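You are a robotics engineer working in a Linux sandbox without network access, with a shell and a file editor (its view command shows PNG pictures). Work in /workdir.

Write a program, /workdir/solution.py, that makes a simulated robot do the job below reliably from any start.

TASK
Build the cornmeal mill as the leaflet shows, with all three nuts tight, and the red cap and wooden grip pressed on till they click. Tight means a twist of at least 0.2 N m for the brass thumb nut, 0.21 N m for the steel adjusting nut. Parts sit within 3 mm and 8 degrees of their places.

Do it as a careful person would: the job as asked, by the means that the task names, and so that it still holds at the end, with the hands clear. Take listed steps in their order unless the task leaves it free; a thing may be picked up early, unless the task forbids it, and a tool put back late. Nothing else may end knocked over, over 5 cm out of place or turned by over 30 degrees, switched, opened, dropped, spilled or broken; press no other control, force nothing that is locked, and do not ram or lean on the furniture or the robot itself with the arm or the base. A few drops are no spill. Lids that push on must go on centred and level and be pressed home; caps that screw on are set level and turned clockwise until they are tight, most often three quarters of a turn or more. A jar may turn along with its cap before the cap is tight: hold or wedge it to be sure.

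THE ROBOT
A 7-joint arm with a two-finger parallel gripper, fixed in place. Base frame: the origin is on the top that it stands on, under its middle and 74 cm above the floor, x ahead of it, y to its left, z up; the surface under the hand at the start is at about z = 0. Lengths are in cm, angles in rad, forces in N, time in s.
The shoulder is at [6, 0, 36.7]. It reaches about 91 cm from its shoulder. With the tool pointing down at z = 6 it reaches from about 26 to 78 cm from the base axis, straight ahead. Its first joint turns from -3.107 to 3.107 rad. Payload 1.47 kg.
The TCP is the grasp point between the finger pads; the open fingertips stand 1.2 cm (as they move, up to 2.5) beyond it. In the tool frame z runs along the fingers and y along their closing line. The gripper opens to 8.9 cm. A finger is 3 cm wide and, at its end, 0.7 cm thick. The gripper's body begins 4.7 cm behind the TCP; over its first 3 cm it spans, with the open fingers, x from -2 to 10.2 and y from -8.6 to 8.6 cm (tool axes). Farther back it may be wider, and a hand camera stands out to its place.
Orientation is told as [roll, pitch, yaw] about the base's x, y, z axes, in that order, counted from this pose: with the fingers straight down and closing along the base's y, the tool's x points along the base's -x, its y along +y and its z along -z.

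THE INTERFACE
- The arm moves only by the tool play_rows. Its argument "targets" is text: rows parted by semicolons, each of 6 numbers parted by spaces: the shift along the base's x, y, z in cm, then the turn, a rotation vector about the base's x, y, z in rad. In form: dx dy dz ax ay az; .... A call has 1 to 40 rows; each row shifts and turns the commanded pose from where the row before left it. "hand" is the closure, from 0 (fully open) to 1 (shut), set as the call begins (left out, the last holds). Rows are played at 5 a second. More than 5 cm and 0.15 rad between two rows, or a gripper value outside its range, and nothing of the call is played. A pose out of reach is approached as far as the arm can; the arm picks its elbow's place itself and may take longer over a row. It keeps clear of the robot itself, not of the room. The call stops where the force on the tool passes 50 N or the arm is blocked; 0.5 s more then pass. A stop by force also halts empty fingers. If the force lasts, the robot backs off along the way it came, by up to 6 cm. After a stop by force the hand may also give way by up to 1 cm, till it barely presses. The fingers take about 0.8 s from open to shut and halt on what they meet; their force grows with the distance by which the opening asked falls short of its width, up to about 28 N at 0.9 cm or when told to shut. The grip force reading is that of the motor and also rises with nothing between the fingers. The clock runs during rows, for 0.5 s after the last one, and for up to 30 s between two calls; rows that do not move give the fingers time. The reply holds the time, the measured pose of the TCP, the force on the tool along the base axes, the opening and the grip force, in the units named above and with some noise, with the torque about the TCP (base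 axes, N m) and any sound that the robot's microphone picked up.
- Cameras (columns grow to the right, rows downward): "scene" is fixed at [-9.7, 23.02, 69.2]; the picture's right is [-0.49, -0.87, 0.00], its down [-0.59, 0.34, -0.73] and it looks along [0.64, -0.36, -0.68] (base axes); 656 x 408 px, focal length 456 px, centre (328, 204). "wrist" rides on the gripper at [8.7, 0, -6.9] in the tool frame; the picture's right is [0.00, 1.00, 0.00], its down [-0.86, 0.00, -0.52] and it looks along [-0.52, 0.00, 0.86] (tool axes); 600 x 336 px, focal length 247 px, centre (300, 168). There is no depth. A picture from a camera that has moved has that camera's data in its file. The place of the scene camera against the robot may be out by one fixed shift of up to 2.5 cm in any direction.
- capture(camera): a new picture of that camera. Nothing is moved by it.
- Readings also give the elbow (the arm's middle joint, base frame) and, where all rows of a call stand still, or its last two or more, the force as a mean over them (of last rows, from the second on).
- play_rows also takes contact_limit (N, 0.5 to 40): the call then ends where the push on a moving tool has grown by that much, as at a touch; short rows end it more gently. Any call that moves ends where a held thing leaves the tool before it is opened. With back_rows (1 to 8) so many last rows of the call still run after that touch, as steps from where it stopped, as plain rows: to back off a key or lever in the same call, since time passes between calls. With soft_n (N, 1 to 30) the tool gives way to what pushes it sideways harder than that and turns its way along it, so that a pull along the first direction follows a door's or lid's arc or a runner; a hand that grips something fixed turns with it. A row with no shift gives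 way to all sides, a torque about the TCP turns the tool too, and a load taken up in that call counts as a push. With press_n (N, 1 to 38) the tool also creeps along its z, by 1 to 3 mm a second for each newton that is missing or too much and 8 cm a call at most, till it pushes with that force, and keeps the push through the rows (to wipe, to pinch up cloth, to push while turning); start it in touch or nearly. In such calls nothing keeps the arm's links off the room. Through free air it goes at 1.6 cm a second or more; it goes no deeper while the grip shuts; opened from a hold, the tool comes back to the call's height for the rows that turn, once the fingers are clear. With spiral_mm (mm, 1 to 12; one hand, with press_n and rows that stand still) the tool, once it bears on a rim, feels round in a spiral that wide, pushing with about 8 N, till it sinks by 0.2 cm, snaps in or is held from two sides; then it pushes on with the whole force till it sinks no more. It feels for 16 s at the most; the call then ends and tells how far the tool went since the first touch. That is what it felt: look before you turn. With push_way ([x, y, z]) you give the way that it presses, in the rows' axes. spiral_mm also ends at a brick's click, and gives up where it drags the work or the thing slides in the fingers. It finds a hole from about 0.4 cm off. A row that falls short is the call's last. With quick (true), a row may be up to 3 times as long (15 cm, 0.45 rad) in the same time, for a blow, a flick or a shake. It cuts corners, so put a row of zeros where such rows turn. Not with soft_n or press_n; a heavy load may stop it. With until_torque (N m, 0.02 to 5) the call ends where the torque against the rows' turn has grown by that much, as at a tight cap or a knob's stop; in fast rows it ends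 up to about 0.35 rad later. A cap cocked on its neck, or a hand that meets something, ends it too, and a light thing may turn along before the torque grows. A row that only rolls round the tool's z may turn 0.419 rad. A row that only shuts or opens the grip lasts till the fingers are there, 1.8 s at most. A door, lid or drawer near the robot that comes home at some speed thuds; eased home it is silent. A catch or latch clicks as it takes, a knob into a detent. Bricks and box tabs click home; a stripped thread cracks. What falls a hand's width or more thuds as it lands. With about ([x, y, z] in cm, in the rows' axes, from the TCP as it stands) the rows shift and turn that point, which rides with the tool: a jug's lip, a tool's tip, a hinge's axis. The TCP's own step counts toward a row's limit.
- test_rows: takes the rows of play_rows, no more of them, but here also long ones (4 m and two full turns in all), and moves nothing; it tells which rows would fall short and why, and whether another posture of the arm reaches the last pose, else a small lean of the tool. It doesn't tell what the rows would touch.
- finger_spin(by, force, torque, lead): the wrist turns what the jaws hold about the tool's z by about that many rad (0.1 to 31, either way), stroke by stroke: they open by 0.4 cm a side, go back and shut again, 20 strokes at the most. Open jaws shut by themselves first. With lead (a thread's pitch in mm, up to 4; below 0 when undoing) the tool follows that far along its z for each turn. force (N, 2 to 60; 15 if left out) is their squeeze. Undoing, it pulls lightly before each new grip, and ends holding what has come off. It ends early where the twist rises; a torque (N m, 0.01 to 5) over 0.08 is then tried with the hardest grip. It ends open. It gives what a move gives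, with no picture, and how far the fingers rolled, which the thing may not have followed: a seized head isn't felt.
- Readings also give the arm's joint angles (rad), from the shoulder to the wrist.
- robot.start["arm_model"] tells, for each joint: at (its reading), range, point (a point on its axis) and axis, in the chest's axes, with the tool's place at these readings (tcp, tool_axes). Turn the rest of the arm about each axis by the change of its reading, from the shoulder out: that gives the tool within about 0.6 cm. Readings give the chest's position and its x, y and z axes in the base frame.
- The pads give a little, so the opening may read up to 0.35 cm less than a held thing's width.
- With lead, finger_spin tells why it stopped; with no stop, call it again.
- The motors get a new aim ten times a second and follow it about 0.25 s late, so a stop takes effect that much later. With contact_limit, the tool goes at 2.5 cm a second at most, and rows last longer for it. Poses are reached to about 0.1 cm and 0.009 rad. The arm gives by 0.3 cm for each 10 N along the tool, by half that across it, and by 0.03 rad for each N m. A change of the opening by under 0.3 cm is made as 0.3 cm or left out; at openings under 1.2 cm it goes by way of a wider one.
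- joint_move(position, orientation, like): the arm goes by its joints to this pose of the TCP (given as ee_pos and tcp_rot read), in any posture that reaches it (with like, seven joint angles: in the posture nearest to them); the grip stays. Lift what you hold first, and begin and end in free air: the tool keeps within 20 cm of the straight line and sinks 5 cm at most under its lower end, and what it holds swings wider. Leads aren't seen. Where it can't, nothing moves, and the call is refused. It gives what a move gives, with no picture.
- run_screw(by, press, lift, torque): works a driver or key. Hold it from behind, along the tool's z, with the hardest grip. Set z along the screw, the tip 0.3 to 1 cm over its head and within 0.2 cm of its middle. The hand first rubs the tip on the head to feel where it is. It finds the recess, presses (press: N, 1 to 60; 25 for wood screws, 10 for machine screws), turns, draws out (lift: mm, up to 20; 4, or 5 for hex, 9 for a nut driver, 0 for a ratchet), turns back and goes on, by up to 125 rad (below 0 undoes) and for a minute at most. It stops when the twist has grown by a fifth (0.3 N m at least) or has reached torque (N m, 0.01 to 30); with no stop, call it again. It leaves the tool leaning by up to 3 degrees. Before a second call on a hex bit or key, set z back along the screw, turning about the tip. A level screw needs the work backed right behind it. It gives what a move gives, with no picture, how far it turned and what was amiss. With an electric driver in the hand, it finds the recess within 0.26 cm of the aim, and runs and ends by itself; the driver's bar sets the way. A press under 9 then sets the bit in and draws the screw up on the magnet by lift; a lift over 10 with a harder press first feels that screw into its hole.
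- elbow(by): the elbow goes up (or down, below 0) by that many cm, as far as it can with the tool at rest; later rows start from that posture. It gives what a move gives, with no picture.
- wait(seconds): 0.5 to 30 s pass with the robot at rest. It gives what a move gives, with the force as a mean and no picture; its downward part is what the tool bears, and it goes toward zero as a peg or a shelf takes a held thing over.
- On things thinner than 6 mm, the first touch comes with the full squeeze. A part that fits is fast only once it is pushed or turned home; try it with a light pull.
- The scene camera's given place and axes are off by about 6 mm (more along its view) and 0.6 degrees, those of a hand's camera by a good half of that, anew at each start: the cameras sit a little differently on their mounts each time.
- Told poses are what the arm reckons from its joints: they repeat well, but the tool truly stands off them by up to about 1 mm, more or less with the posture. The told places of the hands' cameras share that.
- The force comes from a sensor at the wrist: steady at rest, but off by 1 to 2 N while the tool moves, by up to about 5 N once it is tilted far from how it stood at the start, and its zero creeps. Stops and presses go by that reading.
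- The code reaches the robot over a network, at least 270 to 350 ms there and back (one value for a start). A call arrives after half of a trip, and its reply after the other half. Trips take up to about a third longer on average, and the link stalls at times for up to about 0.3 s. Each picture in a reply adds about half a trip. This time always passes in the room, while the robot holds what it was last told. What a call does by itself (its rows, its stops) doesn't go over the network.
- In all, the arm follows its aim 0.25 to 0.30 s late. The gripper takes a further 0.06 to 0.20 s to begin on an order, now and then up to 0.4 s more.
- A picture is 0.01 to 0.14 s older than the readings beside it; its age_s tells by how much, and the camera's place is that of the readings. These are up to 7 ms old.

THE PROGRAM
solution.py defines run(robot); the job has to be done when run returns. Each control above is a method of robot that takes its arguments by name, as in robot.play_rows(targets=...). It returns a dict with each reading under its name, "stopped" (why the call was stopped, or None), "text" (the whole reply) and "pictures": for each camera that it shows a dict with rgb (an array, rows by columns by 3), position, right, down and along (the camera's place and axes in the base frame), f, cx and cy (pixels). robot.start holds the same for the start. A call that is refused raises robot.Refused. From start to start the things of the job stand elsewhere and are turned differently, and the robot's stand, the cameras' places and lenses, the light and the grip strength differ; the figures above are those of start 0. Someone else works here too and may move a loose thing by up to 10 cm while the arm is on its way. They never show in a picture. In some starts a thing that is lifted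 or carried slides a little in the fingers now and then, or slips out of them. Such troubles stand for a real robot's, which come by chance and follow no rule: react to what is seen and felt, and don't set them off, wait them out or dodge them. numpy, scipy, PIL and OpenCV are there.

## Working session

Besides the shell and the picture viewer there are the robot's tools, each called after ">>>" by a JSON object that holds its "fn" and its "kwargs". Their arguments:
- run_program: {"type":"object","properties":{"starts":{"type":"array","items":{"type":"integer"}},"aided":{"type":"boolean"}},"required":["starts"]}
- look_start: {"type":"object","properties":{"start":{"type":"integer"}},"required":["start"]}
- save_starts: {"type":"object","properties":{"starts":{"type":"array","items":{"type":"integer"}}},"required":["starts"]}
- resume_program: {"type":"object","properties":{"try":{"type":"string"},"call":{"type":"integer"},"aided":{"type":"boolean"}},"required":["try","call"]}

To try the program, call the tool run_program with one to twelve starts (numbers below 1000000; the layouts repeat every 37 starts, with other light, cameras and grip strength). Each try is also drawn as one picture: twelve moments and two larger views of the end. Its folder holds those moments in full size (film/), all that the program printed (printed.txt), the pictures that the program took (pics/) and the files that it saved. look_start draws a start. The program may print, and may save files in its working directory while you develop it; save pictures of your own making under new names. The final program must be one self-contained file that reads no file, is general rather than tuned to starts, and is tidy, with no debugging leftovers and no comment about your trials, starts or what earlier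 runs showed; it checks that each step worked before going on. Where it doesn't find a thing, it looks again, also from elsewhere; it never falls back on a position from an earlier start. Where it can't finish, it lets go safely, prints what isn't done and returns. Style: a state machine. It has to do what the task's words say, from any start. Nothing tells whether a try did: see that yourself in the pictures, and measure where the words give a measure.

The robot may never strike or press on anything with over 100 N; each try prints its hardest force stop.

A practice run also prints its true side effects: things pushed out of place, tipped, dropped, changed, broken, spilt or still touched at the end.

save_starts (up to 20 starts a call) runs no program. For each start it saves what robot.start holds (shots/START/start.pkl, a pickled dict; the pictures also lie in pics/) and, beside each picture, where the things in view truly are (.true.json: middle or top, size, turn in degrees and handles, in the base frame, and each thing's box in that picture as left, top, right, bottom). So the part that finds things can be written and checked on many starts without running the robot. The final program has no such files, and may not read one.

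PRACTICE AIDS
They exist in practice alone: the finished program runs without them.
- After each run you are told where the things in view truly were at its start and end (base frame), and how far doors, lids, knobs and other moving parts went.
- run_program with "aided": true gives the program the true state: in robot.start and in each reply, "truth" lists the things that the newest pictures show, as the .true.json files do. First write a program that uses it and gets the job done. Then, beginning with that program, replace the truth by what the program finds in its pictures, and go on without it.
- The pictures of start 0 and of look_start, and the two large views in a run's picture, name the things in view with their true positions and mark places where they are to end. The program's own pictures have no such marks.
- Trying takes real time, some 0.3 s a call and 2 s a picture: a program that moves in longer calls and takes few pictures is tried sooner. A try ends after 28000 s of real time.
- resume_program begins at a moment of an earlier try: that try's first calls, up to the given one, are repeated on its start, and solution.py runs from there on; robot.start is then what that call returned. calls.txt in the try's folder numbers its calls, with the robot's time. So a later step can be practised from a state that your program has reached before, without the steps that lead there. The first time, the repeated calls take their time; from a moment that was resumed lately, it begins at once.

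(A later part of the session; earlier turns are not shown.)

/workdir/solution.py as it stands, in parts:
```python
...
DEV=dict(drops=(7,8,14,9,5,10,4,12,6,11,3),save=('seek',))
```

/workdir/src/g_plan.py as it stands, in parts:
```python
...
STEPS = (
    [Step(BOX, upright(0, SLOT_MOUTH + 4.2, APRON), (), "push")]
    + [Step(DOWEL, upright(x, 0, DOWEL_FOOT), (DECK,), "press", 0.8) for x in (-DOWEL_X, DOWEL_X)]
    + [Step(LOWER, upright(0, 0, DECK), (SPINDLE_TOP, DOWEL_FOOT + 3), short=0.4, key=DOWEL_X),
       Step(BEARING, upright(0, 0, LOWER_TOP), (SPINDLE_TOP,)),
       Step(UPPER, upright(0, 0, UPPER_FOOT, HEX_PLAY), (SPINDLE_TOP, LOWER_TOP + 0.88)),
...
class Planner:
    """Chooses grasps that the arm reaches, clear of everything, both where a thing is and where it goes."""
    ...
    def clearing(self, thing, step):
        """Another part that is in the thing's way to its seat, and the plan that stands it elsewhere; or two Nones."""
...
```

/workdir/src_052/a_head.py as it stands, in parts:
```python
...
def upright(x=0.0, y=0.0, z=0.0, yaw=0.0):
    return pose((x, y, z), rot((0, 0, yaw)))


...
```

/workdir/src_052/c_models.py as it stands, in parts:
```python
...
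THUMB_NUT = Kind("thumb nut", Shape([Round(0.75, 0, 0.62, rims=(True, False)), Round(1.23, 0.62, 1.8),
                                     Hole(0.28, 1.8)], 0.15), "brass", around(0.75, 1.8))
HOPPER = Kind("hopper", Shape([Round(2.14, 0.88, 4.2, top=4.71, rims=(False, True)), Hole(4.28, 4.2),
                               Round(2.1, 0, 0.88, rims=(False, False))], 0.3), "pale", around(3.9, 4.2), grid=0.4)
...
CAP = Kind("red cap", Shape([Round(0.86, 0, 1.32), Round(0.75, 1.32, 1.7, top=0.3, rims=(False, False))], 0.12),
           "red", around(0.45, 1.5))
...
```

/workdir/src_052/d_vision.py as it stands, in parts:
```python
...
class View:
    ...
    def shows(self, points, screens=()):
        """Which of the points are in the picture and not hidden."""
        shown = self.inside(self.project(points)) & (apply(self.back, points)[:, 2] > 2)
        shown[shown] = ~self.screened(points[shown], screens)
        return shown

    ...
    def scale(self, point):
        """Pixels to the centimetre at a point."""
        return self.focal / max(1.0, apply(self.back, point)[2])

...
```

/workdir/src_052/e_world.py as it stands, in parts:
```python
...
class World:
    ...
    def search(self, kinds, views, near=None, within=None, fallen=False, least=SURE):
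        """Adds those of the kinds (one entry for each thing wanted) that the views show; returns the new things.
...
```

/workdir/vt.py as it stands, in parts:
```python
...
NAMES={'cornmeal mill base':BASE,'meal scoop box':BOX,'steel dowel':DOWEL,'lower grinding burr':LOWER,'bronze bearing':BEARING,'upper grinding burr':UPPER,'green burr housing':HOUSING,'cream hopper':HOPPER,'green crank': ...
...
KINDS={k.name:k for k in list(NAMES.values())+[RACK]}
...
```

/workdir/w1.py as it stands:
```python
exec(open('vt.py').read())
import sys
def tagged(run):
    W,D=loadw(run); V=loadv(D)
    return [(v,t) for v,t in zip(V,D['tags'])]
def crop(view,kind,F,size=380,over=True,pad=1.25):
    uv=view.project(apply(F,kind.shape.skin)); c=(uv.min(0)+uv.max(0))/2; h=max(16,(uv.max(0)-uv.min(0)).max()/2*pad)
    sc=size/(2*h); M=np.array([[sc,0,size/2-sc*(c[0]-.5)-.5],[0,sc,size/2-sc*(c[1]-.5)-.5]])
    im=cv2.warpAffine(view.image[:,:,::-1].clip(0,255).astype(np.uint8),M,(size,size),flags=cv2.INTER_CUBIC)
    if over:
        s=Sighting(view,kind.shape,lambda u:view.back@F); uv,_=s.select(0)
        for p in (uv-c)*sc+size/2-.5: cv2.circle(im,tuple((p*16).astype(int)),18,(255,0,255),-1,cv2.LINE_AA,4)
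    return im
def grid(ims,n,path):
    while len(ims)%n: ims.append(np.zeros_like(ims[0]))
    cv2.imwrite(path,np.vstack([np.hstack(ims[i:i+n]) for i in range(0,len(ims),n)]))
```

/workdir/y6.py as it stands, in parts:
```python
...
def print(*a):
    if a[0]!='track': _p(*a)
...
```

>>> {"fn": "run_program", "kwargs": {"starts": [0,1,2,4,5,6], "aided": true}}

```text
start 0: the program ran to its end; ended at 1119 s after 648 calls; force stops 0; side effects: mill crank was dropped, not set down; mill nut0 was dropped, not set down; mill bed was dropped, not set down; mill case was dropped, not set down; picture: runs/056_start0/film.png
truly, at the start (base frame, cm): cornmeal mill base middle [55.3, -7.3, 10.3], turned -55.0 degrees; meal scoop box middle [36.2, 0.3, 1.8], turned -46.0 degrees; steel dowel middle [39.4, 24.1, 2.2], turned -46.0 degrees; steel dowel middle [42.9, 20.5, 2.2], turned -46.0 degrees; lower grinding burr middle [34.0, 18.2, 1.3], turned -46.0 degrees; bronze bearing middle [39.3, 12.8, 0.9], turned -46.0 degrees; upper grinding burr middle [48.2, 11.5, 4.7], turned -46.0 degrees; green burr housing middle [80.3, -18.0, 3.3], turned -45.0 degrees; cream hopper middle [78.3, -30.9, 2.5], turned -45.0 degrees; green crank middle [65.8, -34.1, 2.2], turned 146.0 degrees; black spacer middle [23.3, 8.4, 0.9], turned -46.0 degrees; brass thumb nut middle [28.3, 13.3, 1.3], turned -46.0 degrees; brass thumb nut middle [33.2, 8.3, 1.3], turned -46.0 degrees; steel adjusting nut middle [26.3, 2.4, 1.1], turned 155.0 degrees; red spindle cap middle [63.3, -25.8, 1.3], turned -45.0 degrees; wooden crank grip middle [69.3, -21.2, 2.8], turned -45.0 degrees
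truly, at the end (base frame, cm): cornmeal mill base middle [55.3, -7.3, 10.3], turned -55.0 degrees; meal scoop box middle [36.2, 0.3, 1.8], turned -46.0 degrees; steel dowel middle [42.9, 20.5, 2.2], turned -46.0 degrees; lower grinding burr middle [34.3, 18.0, 1.3], turned -41.0 degrees; bronze bearing middle [38.5, 12.7, 0.9], turned -44.0 degrees; upper grinding burr middle [48.8, 9.5, 4.7], turned -32.0 degrees; green burr housing middle [81.2, -17.3, 3.3], turned -50.0 degrees; cream hopper middle [76.7, -32.8, 2.5], turned -48.0 degrees; green crank middle [66.0, -34.5, 2.2], turned 142.0 degrees; black spacer middle [22.7, 8.7, 0.9], turned -38.0 degrees; brass thumb nut middle [28.3, 8.1, 1.3], turned 40.0 degrees; brass thumb nut middle [27.9, 14.9, 1.3], turned -49.0 degrees; steel adjusting nut middle [47.9, 16.0, 1.1], turned 161.0 degrees; red spindle cap middle [63.5, -25.7, 1.3], turned -43.0 degrees; wooden crank grip middle [69.3, -21.2, 2.8], turned -45.0 degrees; speckled enamel tray middle [36.7, 10.4, 0.8], turned -46.0 degrees

start 1: the program ran to its end; ended at 1542 s after 839 calls; force stops 0; side effects: mill crank was dropped, not set down; mill nut1 was dropped, not set down; mill nut0 was dropped, not set down; mill adjust was dropped, not set down; mill runner was dropped, not set down; mill case was dropped, not set down; picture: runs/056_start1/film.png
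truly, at the start (base frame, cm): cornmeal mill base middle [43.0, 29.7, 10.3], turned 2.0 degrees; meal scoop box middle [25.8, 26.6, 1.8], turned 0.0 degrees; steel dowel middle [11.0, 45.5, 2.2], turned 0.0 degrees; steel dowel middle [16.0, 45.5, 2.2], turned 0.0 degrees; lower grinding burr middle [11.5, 37.5, 1.3], turned 0.0 degrees; bronze bearing middle [19.0, 37.5, 0.9], turned 0.0 degrees; upper grinding burr middle [26.2, 43.0, 4.7], turned 0.0 degrees; green burr housing middle [69.5, 44.0, 3.3], turned 0.0 degrees; cream hopper middle [77.2, 33.5, 2.5], turned 0.0 degrees; green crank middle [74.0, 22.8, 2.2], turned 0.0 degrees; black spacer middle [20.7, 6.1, 0.5], turned -34.0 degrees; brass thumb nut middle [11.0, 30.0, 1.3], turned 0.0 degrees; brass thumb nut middle [18.0, 30.0, 1.3], turned 0.0 degrees; steel adjusting nut middle [18.0, 23.0, 1.1], turned 0.0 degrees; red spindle cap middle [63.0, 26.5, 1.3], turned 0.0 degrees; wooden crank grip middle [64.0, 34.0, 2.8], turned 0.0 degrees
truly, at the end (base frame, cm): cornmeal mill base middle [43.0, 29.7, 10.3], turned 2.0 degrees; meal scoop box middle [26.3, 26.6, 1.8], turned -7.0 degrees; steel dowel middle [11.0, 45.5, 2.2], turned 0.0 degrees; steel dowel middle [16.0, 45.5, 2.2], turned 0.0 degrees; lower grinding burr middle [13.6, 38.1, 1.3], turned 89.0 degrees; bronze bearing middle [19.6, 37.3, 0.9], turned 0.0 degrees; upper grinding burr middle [28.2, 41.9, 4.7], turned -5.0 degrees; green burr housing middle [69.0, 43.9, 3.3], turned -2.0 degrees; cream hopper middle [77.7, 33.4, 3.2], turned -2.0 degrees; green crank middle [71.6, 23.7, 2.2], turned 8.0 degrees; black spacer middle [20.8, 6.8, 0.5], turned -30.0 degrees; brass thumb nut middle [9.7, 32.0, 1.3], turned 90.0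 degrees; brass thumb nut middle [22.4, 32.3, 1.3], turned -120.0 degrees; steel adjusting nut middle [21.8, 44.6, 1.1], turned -43.0 degrees; red spindle cap middle [63.2, 26.2, 1.3], turned -4.0 degrees; wooden crank grip middle [64.0, 34.0, 2.8], turned 0.0 degrees

start 2: the program ran to its end; ended at 1810 s after 1008 calls; force stops 0; side effects: mill bed was dropped, not set down; mill nut1 was dropped, not set down; mill nut0 was dropped, not set down; mill hopper was dropped, not set down; mill crank was dropped, not set down; picture: runs/056_start2/film.png
truly, at the start (base frame, cm): cornmeal mill base middle [48.4, 28.0, 10.3], turned 101.0 degrees; meal scoop box middle [30.8, 21.6, 1.8], turned 0.0 degrees; steel dowel middle [16.0, 40.5, 2.2], turned 0.0 degrees; steel dowel middle [21.0, 40.5, 2.2], turned 0.0 degrees; lower grinding burr middle [16.5, 32.5, 1.3], turned 0.0 degrees; bronze bearing middle [24.0, 32.5, 0.9], turned 0.0 degrees; upper grinding burr middle [31.2, 38.0, 4.7], turned 0.0 degrees; green burr housing middle [74.5, 39.0, 3.3], turned 0.0 degrees; cream hopper middle [82.2, 28.5, 2.5], turned 0.0 degrees; green crank middle [73.2, 2.2, 1.8], turned 152.0 degrees; black spacer middle [16.0, 18.0, 0.9], turned 0.0 degrees; brass thumb nut middle [16.0, 25.0, 1.3], turned 0.0 degrees; brass thumb nut middle [23.0, 25.0, 1.3], turned 0.0 degrees; steel adjusting nut middle [23.0, 18.0, 1.1], turned 0.0 degrees; red spindle cap middle [68.0, 21.5, 1.3], turned 0.0 degrees; wooden crank grip middle [69.0, 29.0, 2.8], turned 0.0 degrees
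truly, at the end (base frame, cm): cornmeal mill base middle [48.4, 28.0, 10.3], turned 101.0 degrees; meal scoop box middle [30.8, 21.6, 1.8], turned 0.0 degrees; steel dowel middle [16.0, 40.5, 2.2], turned 0.0 degrees; lower grinding burr middle [16.2, 32.5, 1.3], turned 1.0 degrees; bronze bearing middle [24.3, 33.5, 1.4], turned 20.0 degrees; upper grinding burr middle [32.6, 38.7, 4.7], turned 2.0 degrees; green burr housing middle [73.4, 17.7, 3.3], turned 6.0 degrees; cream hopper middle [72.9, 34.9, 3.2], turned 19.0 degrees; green crank middle [87.0, 13.7, 1.0], turned 140.0 degrees; black spacer middle [17.7, 18.7, 0.9], turned -2.0 degrees; brass thumb nut middle [26.0, 32.1, 1.3], turned 136.0 degrees; brass thumb nut middle [24.9, 19.5, 1.3], turned 45.0 degrees; steel adjusting nut middle [30.7, 30.7, 1.1], turned 0.0 degrees; red spindle cap middle [80.5, 36.2, 1.2], turned 0.0 degrees; wooden crank grip middle [69.0, 29.0, 2.8], turned 0.0 degrees; speckled enamel tray middle [24.0, 29.0, 0.8], turned 0.0 degrees

start 4: the program ran to its end; ended at 1615 s after 836 calls; force stops 0; side effects: mill case was dropped, not set down; mill nut0 was dropped, not set down; mill hopper was dropped, not set down; mill adjust was dropped, not set down; mill nut1 was dropped, not set down; picture: runs/056_start4/film.png
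truly, at the start (base frame, cm): cornmeal mill base middle [50.5, 31.0, 10.3], turned -113.0 degrees; meal scoop box middle [30.8, 26.6, 1.8], turned 0.0 degrees; steel dowel middle [16.0, 45.5, 2.2], turned 0.0 degrees; steel dowel middle [21.0, 45.5, 2.2], turned 0.0 degrees; lower grinding burr middle [16.5, 37.5, 1.3], turned 0.0 degrees; bronze bearing middle [24.0, 37.5, 0.9], turned 0.0 degrees; upper grinding burr middle [31.2, 43.0, 4.7], turned 0.0 degrees; green burr housing middle [74.8, 43.9, 3.3], turned 0.0 degrees; cream hopper middle [82.5, 33.4, 2.5], turned 0.0 degrees; green crank middle [79.0, 12.2, 1.8], turned -178.0 degrees; black spacer middle [24.0, 11.9, 0.5], turned -171.0 degrees; brass thumb nut middle [16.0, 30.0, 1.3], turned 0.0 degrees; brass thumb nut middle [23.0, 30.0, 1.3], turned 0.0 degrees; steel adjusting nut middle [23.0, 23.0, 1.1], turned 0.0 degrees; red spindle cap middle [68.3, 26.3, 1.3], turned 0.0 degrees; wooden crank grip middle [69.3, 33.8, 2.8], turned 0.0 degrees
truly, at the end (base frame, cm): cornmeal mill base middle [50.5, 31.0, 10.3], turned -113.0 degrees; meal scoop box middle [30.8, 26.6, 1.8], turned 0.0 degrees; steel dowel middle [16.0, 45.5, 2.2], turned 0.0 degrees; lower grinding burr middle [16.7, 37.6, 1.3], turned -3.0 degrees; bronze bearing middle [24.5, 38.5, 0.9], turned -5.0 degrees; upper grinding burr middle [32.5, 43.1, 4.7], turned 0.0 degrees; green burr housing middle [79.4, 43.7, 3.8], turned 50.0 degrees; cream hopper middle [80.1, 23.0, 3.2], turned 16.0 degrees; green crank middle [30.4, 38.0, 2.2], turned 135.0 degrees; black spacer middle [23.7, 13.0, 0.5], turned -167.0 degrees; brass thumb nut middle [18.8, 29.8, 1.7], turned -91.0 degrees; brass thumb nut middle [22.2, 29.7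, 1.3], turned 0.0 degrees; steel adjusting nut middle [22.7, 23.5, 1.1], turned -1.0 degrees; red spindle cap middle [65.5, 23.1, 1.3], turned 21.0 degrees; wooden crank grip middle [69.7, 33.8, 2.8], turned 1.0 degrees; speckled enamel tray middle [24.0, 34.0, 0.8], turned 0.0 degrees

start 5: the program ran to its end; ended at 1319 s after 728 calls; force stops 0; side effects: mill case was dropped, not set down; mill nut1 was dropped, not set down; mill hopper was dropped, not set down; mill runner was dropped, not set down; mill adjust was dropped, not set down; picture: runs/056_start5/film.png
truly, at the start (base frame, cm): cornmeal mill base middle [48.4, 34.5, 10.3], turned 0.0 degrees; meal scoop box middle [30.8, 26.6, 1.8], turned 0.0 degrees; steel dowel middle [21.0, 45.5, 2.2], turned 0.0 degrees; lower grinding burr middle [16.5, 37.5, 1.3], turned 0.0 degrees; bronze bearing middle [24.0, 37.5, 0.9], turned 0.0 degrees; upper grinding burr middle [31.2, 43.0, 4.7], turned 0.0 degrees; green burr housing middle [76.4, 42.7, 3.3], turned -6.0 degrees; cream hopper middle [83.1, 31.5, 2.5], turned -6.0 degrees; green crank middle [79.1, 21.5, 2.2], turned -180.0 degrees; black spacer middle [21.0, 23.6, 0.9], turned -12.0 degrees; brass thumb nut middle [16.0, 30.0, 1.3], turned 0.0 degrees; brass thumb nut middle [23.0, 30.0, 1.3], turned 0.0 degrees; steel adjusting nut middle [25.9, 13.5, 0.7], turned 33.0 degrees; red spindle cap middle [68.3, 25.9, 1.3], turned -6.0 degrees; wooden crank grip middle [70.0, 33.3, 2.8], turned -6.0 degrees
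truly, at the end (base frame, cm): cornmeal mill base middle [48.4, 34.5, 10.3], turned 0.0 degrees; meal scoop box middle [30.3, 33.9, 1.8], turned 0.0 degrees; steel dowel middle [16.0, 45.5, 2.2], turned 0.0 degrees; steel dowel middle [21.0, 45.5, 2.2], turned 0.0 degrees; lower grinding burr middle [16.9, 37.4, 1.3], turned 2.0 degrees; bronze bearing middle [24.5, 37.7, 0.9], turned 8.0 degrees; upper grinding burr middle [29.9, 45.2, 4.7], turned 0.0 degrees; green burr housing middle [76.0, 42.6, 3.3], turned -1.0 degrees; cream hopper middle [83.0, 32.0, 3.2], turned -21.0 degrees; green crank middle [80.4, 22.2, 2.2], turned 175.0 degrees; black spacer middle [21.1, 23.9, 0.9], turned -19.0 degrees; brass thumb nut middle [16.1, 29.9, 1.3], turned 0.0 degrees; brass thumb nut middle [26.0, 27.5, 1.3], turned 93.0 degrees; steel adjusting nut middle [31.1, 13.0, 0.7], turned 137.0 degrees; red spindle cap middle [68.6, 26.8, 1.3], turned -8.0 degrees; wooden crank grip middle [70.0, 33.3, 2.8], turned -6.0 degrees

start 6: the program ran to its end; ended at 1486 s after 799 calls; force stops 0; side effects: mill runner was dropped, not set down; mill crank was dropped, not set down; mill case was dropped, not set down; mill hopper was dropped, not set down; mill nut0 was dropped, not set down; picture: runs/056_start6/film.png
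truly, at the start (base frame, cm): cornmeal mill base middle [54.7, -6.6, 10.3], turned -44.0 degrees; meal scoop box middle [36.1, 0.2, 1.8], turned -47.0 degrees; steel dowel middle [40.0, 23.9, 2.2], turned -47.0 degrees; steel dowel middle [43.4, 20.2, 2.2], turned -47.0 degrees; lower grinding burr middle [34.5, 18.1, 1.3], turned -47.0 degrees; bronze bearing middle [39.5, 12.6, 0.9], turned -47.0 degrees; upper grinding burr middle [48.4, 11.0, 4.7], turned -47.0 degrees; green burr housing middle [80.3, -18.0, 3.3], turned -45.0 degrees; cream hopper middle [78.3, -30.9, 2.5], turned -45.0 degrees; green crank middle [68.5, -36.2, 2.2], turned -45.0 degrees; black spacer middle [22.1, -4.7, 0.5], turned 135.0 degrees; brass thumb nut middle [28.6, 13.4, 1.3], turned -47.0 degrees; brass thumb nut middle [33.3, 8.2, 1.3], turned -47.0 degrees; steel adjusting nut middle [28.2, 3.5, 1.1], turned -47.0 degrees; red spindle cap middle [63.3, -25.8, 1.3], turned -45.0 degrees; wooden crank grip middle [69.3, -21.2, 2.8], turned -45.0 degrees
truly, at the end (base frame, cm): cornmeal mill base middle [54.7, -6.6, 10.3], turned -44.0 degrees; meal scoop box middle [36.1, 0.2, 1.8], turned -47.0 degrees; steel dowel middle [40.0, 23.9, 2.2], turned -47.0 degrees; steel dowel middle [43.4, 20.2, 2.2], turned -47.0 degrees; lower grinding burr middle [34.8, 18.1, 1.3], turned -45.0 degrees; bronze bearing middle [38.5, 11.9, 0.9], turned -38.0 degrees; upper grinding burr middle [46.9, 8.9, 4.7], turned -50.0 degrees; green burr housing middle [78.7, -20.9, 3.3], turned -46.0 degrees; cream hopper middle [64.0, -41.0, 2.8], turned -63.0 degrees; green crank middle [68.4, -35.5, 2.2], turned -31.0 degrees; black spacer middle [26.2, 8.1, 0.9], turned 131.0 degrees; brass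 thumb nut middle [31.0, 10.1, 1.3], turned 122.0 degrees; brass thumb nut middle [32.2, 5.8, 1.7], turned 1.0 degrees; steel adjusting nut middle [50.9, 12.2, 1.1], turned -49.0 degrees; red spindle cap middle [63.6, -23.1, 1.2], turned 19.0 degrees; wooden crank grip middle [69.3, -21.2, 2.8], turned -45.0 degrees
```

```bash
cd /workdir; cat > dr.py <<'E'
import sys,re
for r in sys.argv[1:]:
    L=open(f'runs/{r}/log.txt').read().split('######## TEST ')[1:]
    print(r)
    for s in L:
        name=s.split('\n')[0]
        if 'DROPPED' not in s: print('  ',name,'NOT TAKEN'); continue
        a,b=s.split('######## DROPPED',1); h=re.search(r'(\d+\.\d) \[',b).group(1)
        key={'thumb nut':'nut','red cap':'cap','upper burr':'burr','lower burr':'burr','adjusting nut':'nut','wooden grip':'grip','scoop box':'box'}.get(name,name)
        tail=''.join(a.split('\n')[-7:])+b[:1500]
        m=re.findall(key+r'\[([^\]]*)\] y(-?\d+) t(\S+) z([-\d.]+)',tail); m=[x for x in m if float(x[3])<3]
        sb=[l for l in b.split('\n') if re.match(r'\w+: ',l)]
        res=re.search(r'######## (RETAKEN|FAILED)(.*)',b)
        print('  ',name,'h',h,'land',m[0] if m else None,res and res.group(1),res and res.group(2)[-42:].replace('array',''),'|',';'.join(re.sub(r'the (\w+ )?'+key,'',x)[:34] for x in sb[:3]))
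    if 'Traceback' in L[-1]: print(L[-1][L[-1].index('Traceback'):][:600])
E
python3 dr.py 056_start{0,1,2,4,5,6}
```

```text
056_start0
   thumb nut h 15.0 land ('28.2, 8.6, 1.3', '35', '180', '0.4') RETAKEN b nut', ([-0.43,  0.01,  0.03]), 180) | approach:  is not where it was
   thumb nut h 9.2 land ('28.3, 8.1, 1.3', '40', '180', '0.4') RETAKEN  thumb nut', ([0.1 , 0.08, 0.03]), 0) | 
   red cap h 13.2 land ('63.5, -25.8, 1.3', '-43', '0', '0.4') RETAKEN dle cap', ([ 0.03, -0.01, -0.02]), 0) | 
   hopper h 4.4 land ('77.5, -32.1, 3.0', '-46', '22', '-1.0') RETAKEN  hopper', ([ 0.05, -0.12,  0.02]), 1) | 
   upper burr h 6.1 land ('48.8, 9.5, 4.7', '-32', '0', '0.4') RETAKEN ng burr', ([ 0.07, -0.04,  0.04]), 0) | 
   crank h 11.8 land ('66.2, -34.6, 2.2', '142', '0', '0.4') RETAKEN n crank', ([-0.17, -0.09,  0.07]), 1) | 
   bearing h 19.3 land ('38.4, 12.6, 0.9', '-44', '0', '0.4') RETAKEN ze bearing', ([0.05, 0.03, 0.07]), 0) | 
   adjusting nut h 4.5 land ('47.9, 16.0, 1.1', '161', '0', '0.4') RETAKEN ing nut', ([ 0.01,  0.03, -0.04]), 0) | 
   housing h 15.2 land ('81.3, -17.2, 3.3', '-50', '0', '0.4') RETAKEN housing', ([ 0.05, -0.01,  0.02]), 0) | 
   spacer h 16.8 land ('22.8, 8.8, 0.9', '-38', '0', '0.4') RETAKEN  spacer', ([ 0.14, -0.03,  0.  ]), 0) | 
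   lower burr h 18.7 land ('34.4, 18.0, 1.3', '-41', '0', '0.4') RETAKEN ng burr', ([ 0.02,  0.07, -0.02]), 0) | 
056_start1
   thumb nut h 18.1 land ('22.4, 32.3, 1.3', '-120', '180', '0.4') RETAKEN umb nut', ([-0.07, -0.01, -0.02]), 0) | seek:  is not in sight
   thumb nut h 17.3 land ('9.7, 32.0, 1.3', '90', '180', '0.4') RETAKEN b nut', ([ 0.47, -0.01, -0.06]), 180) | approach:  is not where it was
   red cap h 5.5 land ('63.2, 26.2, 1.3', '-4', '0', '0.4') RETAKEN dle cap', ([-0.03, -0.03,  0.02]), 0) | 
   hopper h 8.1 land ('77.7, 33.4, 3.2', '-2', '57', '-3.1') FAILED  hopper 9  | seek:  is not in sight;seek:  is not in sight;seek:  is not in sight
   upper burr h 19.2 land ('28.2, 41.8, 4.7', '-5', '0', '0.4') RETAKEN ng burr', ([ 0.08, -0.1 ,  0.04]), 0) | 
   crank h 19.0 land ('71.5, 23.6, 2.2', '8', '0', '0.4') RETAKEN n crank', ([ 0.1 , -0.08,  0.04]), 0) | 
   bearing h 17.5 land ('19.6, 37.1, 0.9', '1', '0', '0.4') RETAKEN bearing', ([ 0.03, -0.  ,  0.05]), 0) | 
   adjusting nut h 19.0 land ('21.9, 44.5, 1.1', '-42', '0', '0.4') RETAKEN ing nut', ([ 0.09, -0.07,  0.06]), 0) | 
   housing h 15.1 land ('68.9, 43.9, 3.3', '-2', '0', '0.4') RETAKEN housing', ([ 0.05, -0.09,  0.03]), 0) | 
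   spacer h 20.7 land ('20.8, 6.8, 0.5', '-30', '0', '0.0') RETAKEN ack spacer', ([0.1 , 0.05, 0.04]), 0) | 
   lower burr h 6.4 land ('13.6, 38.1, 1.3', '89', '0', '0.4') RETAKEN ng burr', ([ 0.02, -0.04,  0.04]), 0) | 
056_start2
   thumb nut h 18.8 land ('24.9, 20.7, 1.3', '39', '180', '0.4') RETAKEN umb nut', ([-0.12, -0.04,  0.07]), 0) | 
   thumb nut h 19.4 land ('26.7, 31.7, 1.3', '131', '180', '0.4') RETAKEN b nut', ([-0.4 ,  0.04,  0.07]), 180) | approach:  is not where it was
   red cap h 12.0 land ('80.4, 36.0, 1.2', '1', '161', '0.0') RETAKEN e cap', ([-0.17, -0.08,  0.04]), 161) | 
   hopper h 20.1 land ('72.9, 34.9, 3.2', '19', '57', '-3.3') FAILED  hopper 9  | seek:  is not in sight;seek:  is not in sight;seek:  is not in sight
   upper burr h 10.5 land ('32.6, 38.6, 4.7', '2', '0', '0.4') RETAKEN ng burr', ([-0.02,  0.02,  0.  ]), 0) | 
   crank h 19.9 land ('87.0, 13.6, 1.0', '140', '162', '-2.3') FAILED  crank 10  | grasp: the fingers met something o;grasp: the fingers met something o;approach:  is not where it was
   bearing h 20.8 land ('24.3, 33.5, 1.4', '20', '41', '0.2') FAILED  bearing 9  | grasp: the fingers have missed ;grasp: the fingers have missed ;grasp: the fingers have missed 
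   adjusting nut h 6.6 land ('30.8, 30.6, 1.1', '0', '0', '0.4') RETAKEN ing nut', ([-0.06,  0.02, -0.  ]), 0) | 
   housing h 9.8 land ('73.5, 17.6, 3.3', '6', '0', '0.4') RETAKEN housing', ([ 0.02,  0.06, -0.04]), 0) | 
   spacer h 13.3 land ('17.8, 18.6, 0.9', '-3', '0', '0.4') RETAKEN  spacer', ([ 0.09, -0.  ,  0.07]), 0) | 
   lower burr h 19.9 land ('16.3, 32.7, 1.3', '1', '0', '0.4') RETAKEN ng burr', ([-0.04, -0.06,  0.02]), 0) | 
056_start4
   thumb nut h 17.7 land ('18.9, 29.8, 1.7', '-84', '90', '0.2') RETAKEN umb nut', ([ 0.  , -0.02, -0.03]), 0) | 
   thumb nut h 14.0 land ('22.2, 29.8, 1.3', '0', '0', '0.4') RETAKEN umb nut', ([ 0.04,  0.  , -0.01]), 0) | grasp: the fingers have missed ;approach:  is not where it was;approach: the fingers met somethin
   red cap h 16.7 land ('65.1, 22.9, 1.3', '4', '89', '0.0') RETAKEN le cap', ([ 0.29, -0.01,  0.1 ]), 90) | drag:  was out of reach
   hopper h 21.8 land ('81.1, 20.9, 3.2', '67', '57', '-3.5') FAILED  hopper 9  | seek:  is not in sight;seek:  is not in sight;seek:  is not in sight
   upper burr h 9.6 land ('32.5, 43.1, 4.7', '0', '0', '0.4') RETAKEN ng burr', ([-0.01,  0.1 ,  0.04]), 0) | 
   crank h 9.7 land ('84.4, 12.1, 1.8', '87', '0', '0.0') RETAKEN n crank', ([-0.09,  0.02,  0.08]), 0) | 
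   bearing h 20.6 land ('24.4, 38.5, 0.9', '-4', '0', '0.4') RETAKEN ze bearing', ([0.  , 0.08, 0.07]), 0) | 
   adjusting nut h 15.7 land ('22.7, 23.4, 1.1', '-1', '0', '0.4') RETAKEN ing nut', ([-0.03,  0.01, -0.  ]), 0) | 
   housing h 14.7 land ('79.3, 43.8, 3.8', '50', '3', '0.4') FAILED  housing 9  | drag:  can't be reached;drag:  can't be reached;drag:  can't be reached
   spacer h 4.8 land ('23.6, 12.9, 0.5', '-167', '0', '0.0') RETAKEN ack spacer', ([0.07, 0.02, 0.03]), 0) | 
   lower burr h 8.6 land ('16.7, 37.7, 1.3', '-3', '0', '0.4') RETAKEN ng burr', ([ 0.03,  0.04, -0.01]), 0) | 
056_start5
   thumb nut h 21.1 land ('26.0, 27.5, 1.3', '93', '180', '0.4') RETAKEN umb nut', ([ 0.02, -0.04, -0.03]), 0) | 
   thumb nut h 6.5 land ('16.1, 29.9, 1.3', '0', '0', '0.4') RETAKEN b nut', ([-0.25, -0.4 , -0.01]), 180) | 
   red cap h 20.4 land ('68.6, 26.8, 1.3', '-8', '0', '0.4') RETAKEN dle cap', ([ 0.03, -0.04, -0.04]), 0) | 
   hopper h 11.9 land ('83.0, 32.0, 3.2', '-21', '57', '-3.1') FAILED  hopper 9  | seek:  is not in sight;seek:  is not in sight;seek:  is not in sight
   upper burr h 18.7 land ('30.0, 45.1, 4.7', '0', '0', '0.4') RETAKEN nding burr', ([0.07, 0.01, 0.02]), 0) | 
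   crank h 8.4 land ('80.4, 22.2, 2.2', '175', '0', '0.4') RETAKEN n crank', ([-0.1 , -0.07,  0.1 ]), 0) | 
   bearing h 12.6 land ('24.5, 37.7, 0.9', '3', '0', '0.4') RETAKEN bearing', ([ 0.07, -0.05,  0.12]), 0) | 
   adjusting nut h 17.6 land None RETAKEN g nut', ([ 0.05, -0.05, -0.03]), 180) | 
   housing h 13.0 land ('75.9, 42.6, 3.3', '-1', '0', '0.4') RETAKEN housing', ([ 0.05, -0.01, -0.  ]), 0) | 
   spacer h 11.1 land ('21.0, 23.9, 0.9', '-20', '0', '0.4') RETAKEN ack spacer', ([0.07, 0.09, 0.01]), 0) | 
   lower burr h 4.4 land ('16.3, 37.4, 1.3', '-1', '0', '0.4') RETAKEN ng burr', ([ 0.01, -0.04,  0.04]), 0) | 
Traceback (most recent call last):
  File "solution.py", line 1913, in park
    self.carry(shifted(spot, 3 * UP))
    ~~~~~~~~~~^^^^^^^^^^^^^^^^^^^^^^^
  File "solution.py", line 1734, in carry
    self.pilot.travel(frame @ inv(self.held), self.load, (self.thing,))
    ~~~~~~~~~~~~~~~~~^^^^^^^^^^^^^^^^^^^^^^^^^^^^^^^^^^^^^^^^^^^^^^^^^^
  File "solution.py", line 1155, in travel
    raise Setback(f"the arm was stopped on its way ({stopped})")
<run_path>.Setback: the arm was stopped on its way (the held thing left the tool; the commanded pose is now the measured one)

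saved 728 cpu 77
cpu 77

056_start6
   thumb nut h 4.2 land ('32.2, 6.0, 1.7', '-27', '90', '-0.1') RETAKEN umb nut', ([-0.05,  0.02, -0.03]), 0) | 
   thumb nut h 20.8 land ('31.0, 10.1, 1.3', '122', '180', '0.4') RETAKEN b nut', ([ 0.18, -0.41,  0.04]), 180) | grasp: the fingers have missed ;approach:  is not where it was;approach:  is not where it was
   red cap h 18.7 land ('63.5, -23.2, 1.2', '20', '161', '0.0') RETAKEN e cap', ([-0.1 , -0.  , -0.04]), 158) | grasp: the fingers have missed 
   hopper h 17.8 land ('67.8, -34.4, 4.3', '-60', '73', '-1.8') FAILED  hopper 9  | seek:  is not in sight;seek:  is not in sight;seek:  is not in sight
   upper burr h 14.8 land ('46.8, 8.9, 4.7', '-50', '0', '0.4') RETAKEN nding burr', ([0.07, 0.  , 0.06]), 0) | 
   crank h 18.1 land ('68.4, -35.4, 2.2', '-31', '0', '0.4') RETAKEN n crank', ([ 0.11, -0.1 ,  0.04]), 0) | 
   bearing h 5.4 land ('38.6, 12.0, 0.9', '-37', '0', '0.4') RETAKEN bearing', ([ 0.02, -0.01,  0.07]), 0) | 
   adjusting nut h 5.5 land ('50.9, 12.2, 1.1', '-49', '0', '0.4') RETAKEN usting nut', ([0.05, 0.06, 0.01]), 0) | 
   housing h 20.0 land ('78.7, -20.9, 3.3', '-46', '0', '0.4') RETAKEN housing', ([ 0.04, -0.03,  0.03]), 0) | 
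   spacer h 20.0 land ('26.2, 8.0, 0.9', '131', '0', '0.4') RETAKEN ack spacer', ([0.06, 0.02, 0.02]), 0) | 
   lower burr h 5.9 land ('34.8, 18.2, 1.3', '-45', '0', '0.4') RETAKEN nding burr', ([0.02, 0.04, 0.01]), 0) | 
```

```bash
cd /workdir
cat > z9.py <<'E'
from w1 import *
def cases(runs,kinds,states=('seek','approach')):
    """groups of views that show one fallen (tilted) or upright dropped thing"""
    out={}
    for r in runs:
        for v,t in tagged(r):
            if t['state'] not in states: continue
            for x in t['truth']:
                k=NAMES.get(x['name'])
                if k in kinds and STEPS[t['done']].kind is k and x['foot_top_z'][0]<3:
                    c=np.array(x['centre'])
                    if v.shows(c[None])[0] and v.scale(c)>7: out.setdefault((r,k.name,x['tilt'],tuple(x['centre'])),[]).append((v,t))
    return out
if __name__=='__main__':
    C=cases([f'056_start{s}' for s in (0,1,2,4,5,6)],(THUMB_NUT,CAP,HOPPER)); ims=[]
    for key,vs in C.items():
        if key[2]>30 and len(vs)>1:
            vs=sorted(vs,key=lambda e:-e[0].scale(np.array(key[3]))); k=KINDS[key[1]]; print(key,len(vs))
            if len(ims)<54 and (k is not THUMB_NUT or len(ims)<16 or key[2]<100):
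                for v,t in (vs[0],vs[min(2,len(vs)-1)]): ims.append(crop(v,k,upright(*key[3])@upright(z=-k.height/2),180,False,1.5))
    grid(ims,10,'v.png')
E
OMP_NUM_THREADS=1 python3 z9.py
```

```text
('056_start0', 'thumb nut', 180, (28.2, 8.6, 1.3)) 8
('056_start0', 'thumb nut', 180, (28.2, 8.5, 1.3)) 2
('056_start0', 'thumb nut', 180, (28.3, 8.1, 1.3)) 2
('056_start1', 'thumb nut', 180, (22.4, 32.3, 1.3)) 13
('056_start1', 'thumb nut', 180, (9.7, 32.0, 1.3)) 7
('056_start1', 'hopper', 57, (77.7, 33.4, 3.2)) 12
('056_start2', 'thumb nut', 180, (24.9, 20.7, 1.3)) 12
('056_start2', 'thumb nut', 180, (26.0, 32.1, 1.3)) 4
('056_start2', 'red cap', 161, (80.4, 36.0, 1.2)) 2
('056_start2', 'red cap', 161, (80.4, 36.1, 1.2)) 2
('056_start2', 'hopper', 57, (72.9, 34.9, 3.2)) 9
('056_start4', 'thumb nut', 90, (18.9, 29.8, 1.7)) 9
('056_start4', 'thumb nut', 90, (18.8, 29.9, 1.7)) 3
('056_start4', 'thumb nut', 90, (18.8, 29.8, 1.7)) 2
('056_start4', 'red cap', 89, (65.1, 22.9, 1.3)) 2
('056_start4', 'red cap', 90, (65.7, 22.9, 1.3)) 4
('056_start4', 'hopper', 57, (81.1, 20.9, 3.2)) 9
('056_start5', 'thumb nut', 180, (26.0, 27.5, 1.3)) 10
('056_start5', 'hopper', 57, (83.0, 32.0, 3.2)) 9
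('056_start6', 'thumb nut', 90, (32.2, 6.0, 1.7)) 9
('056_start6', 'thumb nut', 180, (31.0, 10.1, 1.3)) 6
('056_start6', 'thumb nut', 90, (32.2, 5.8, 1.7)) 4
('056_start6', 'red cap', 161, (63.5, -23.2, 1.2)) 4
('056_start6', 'red cap', 161, (63.5, -23.1, 1.2)) 2
('056_start6', 'hopper', 73, (67.8, -34.4, 4.3)) 9
```

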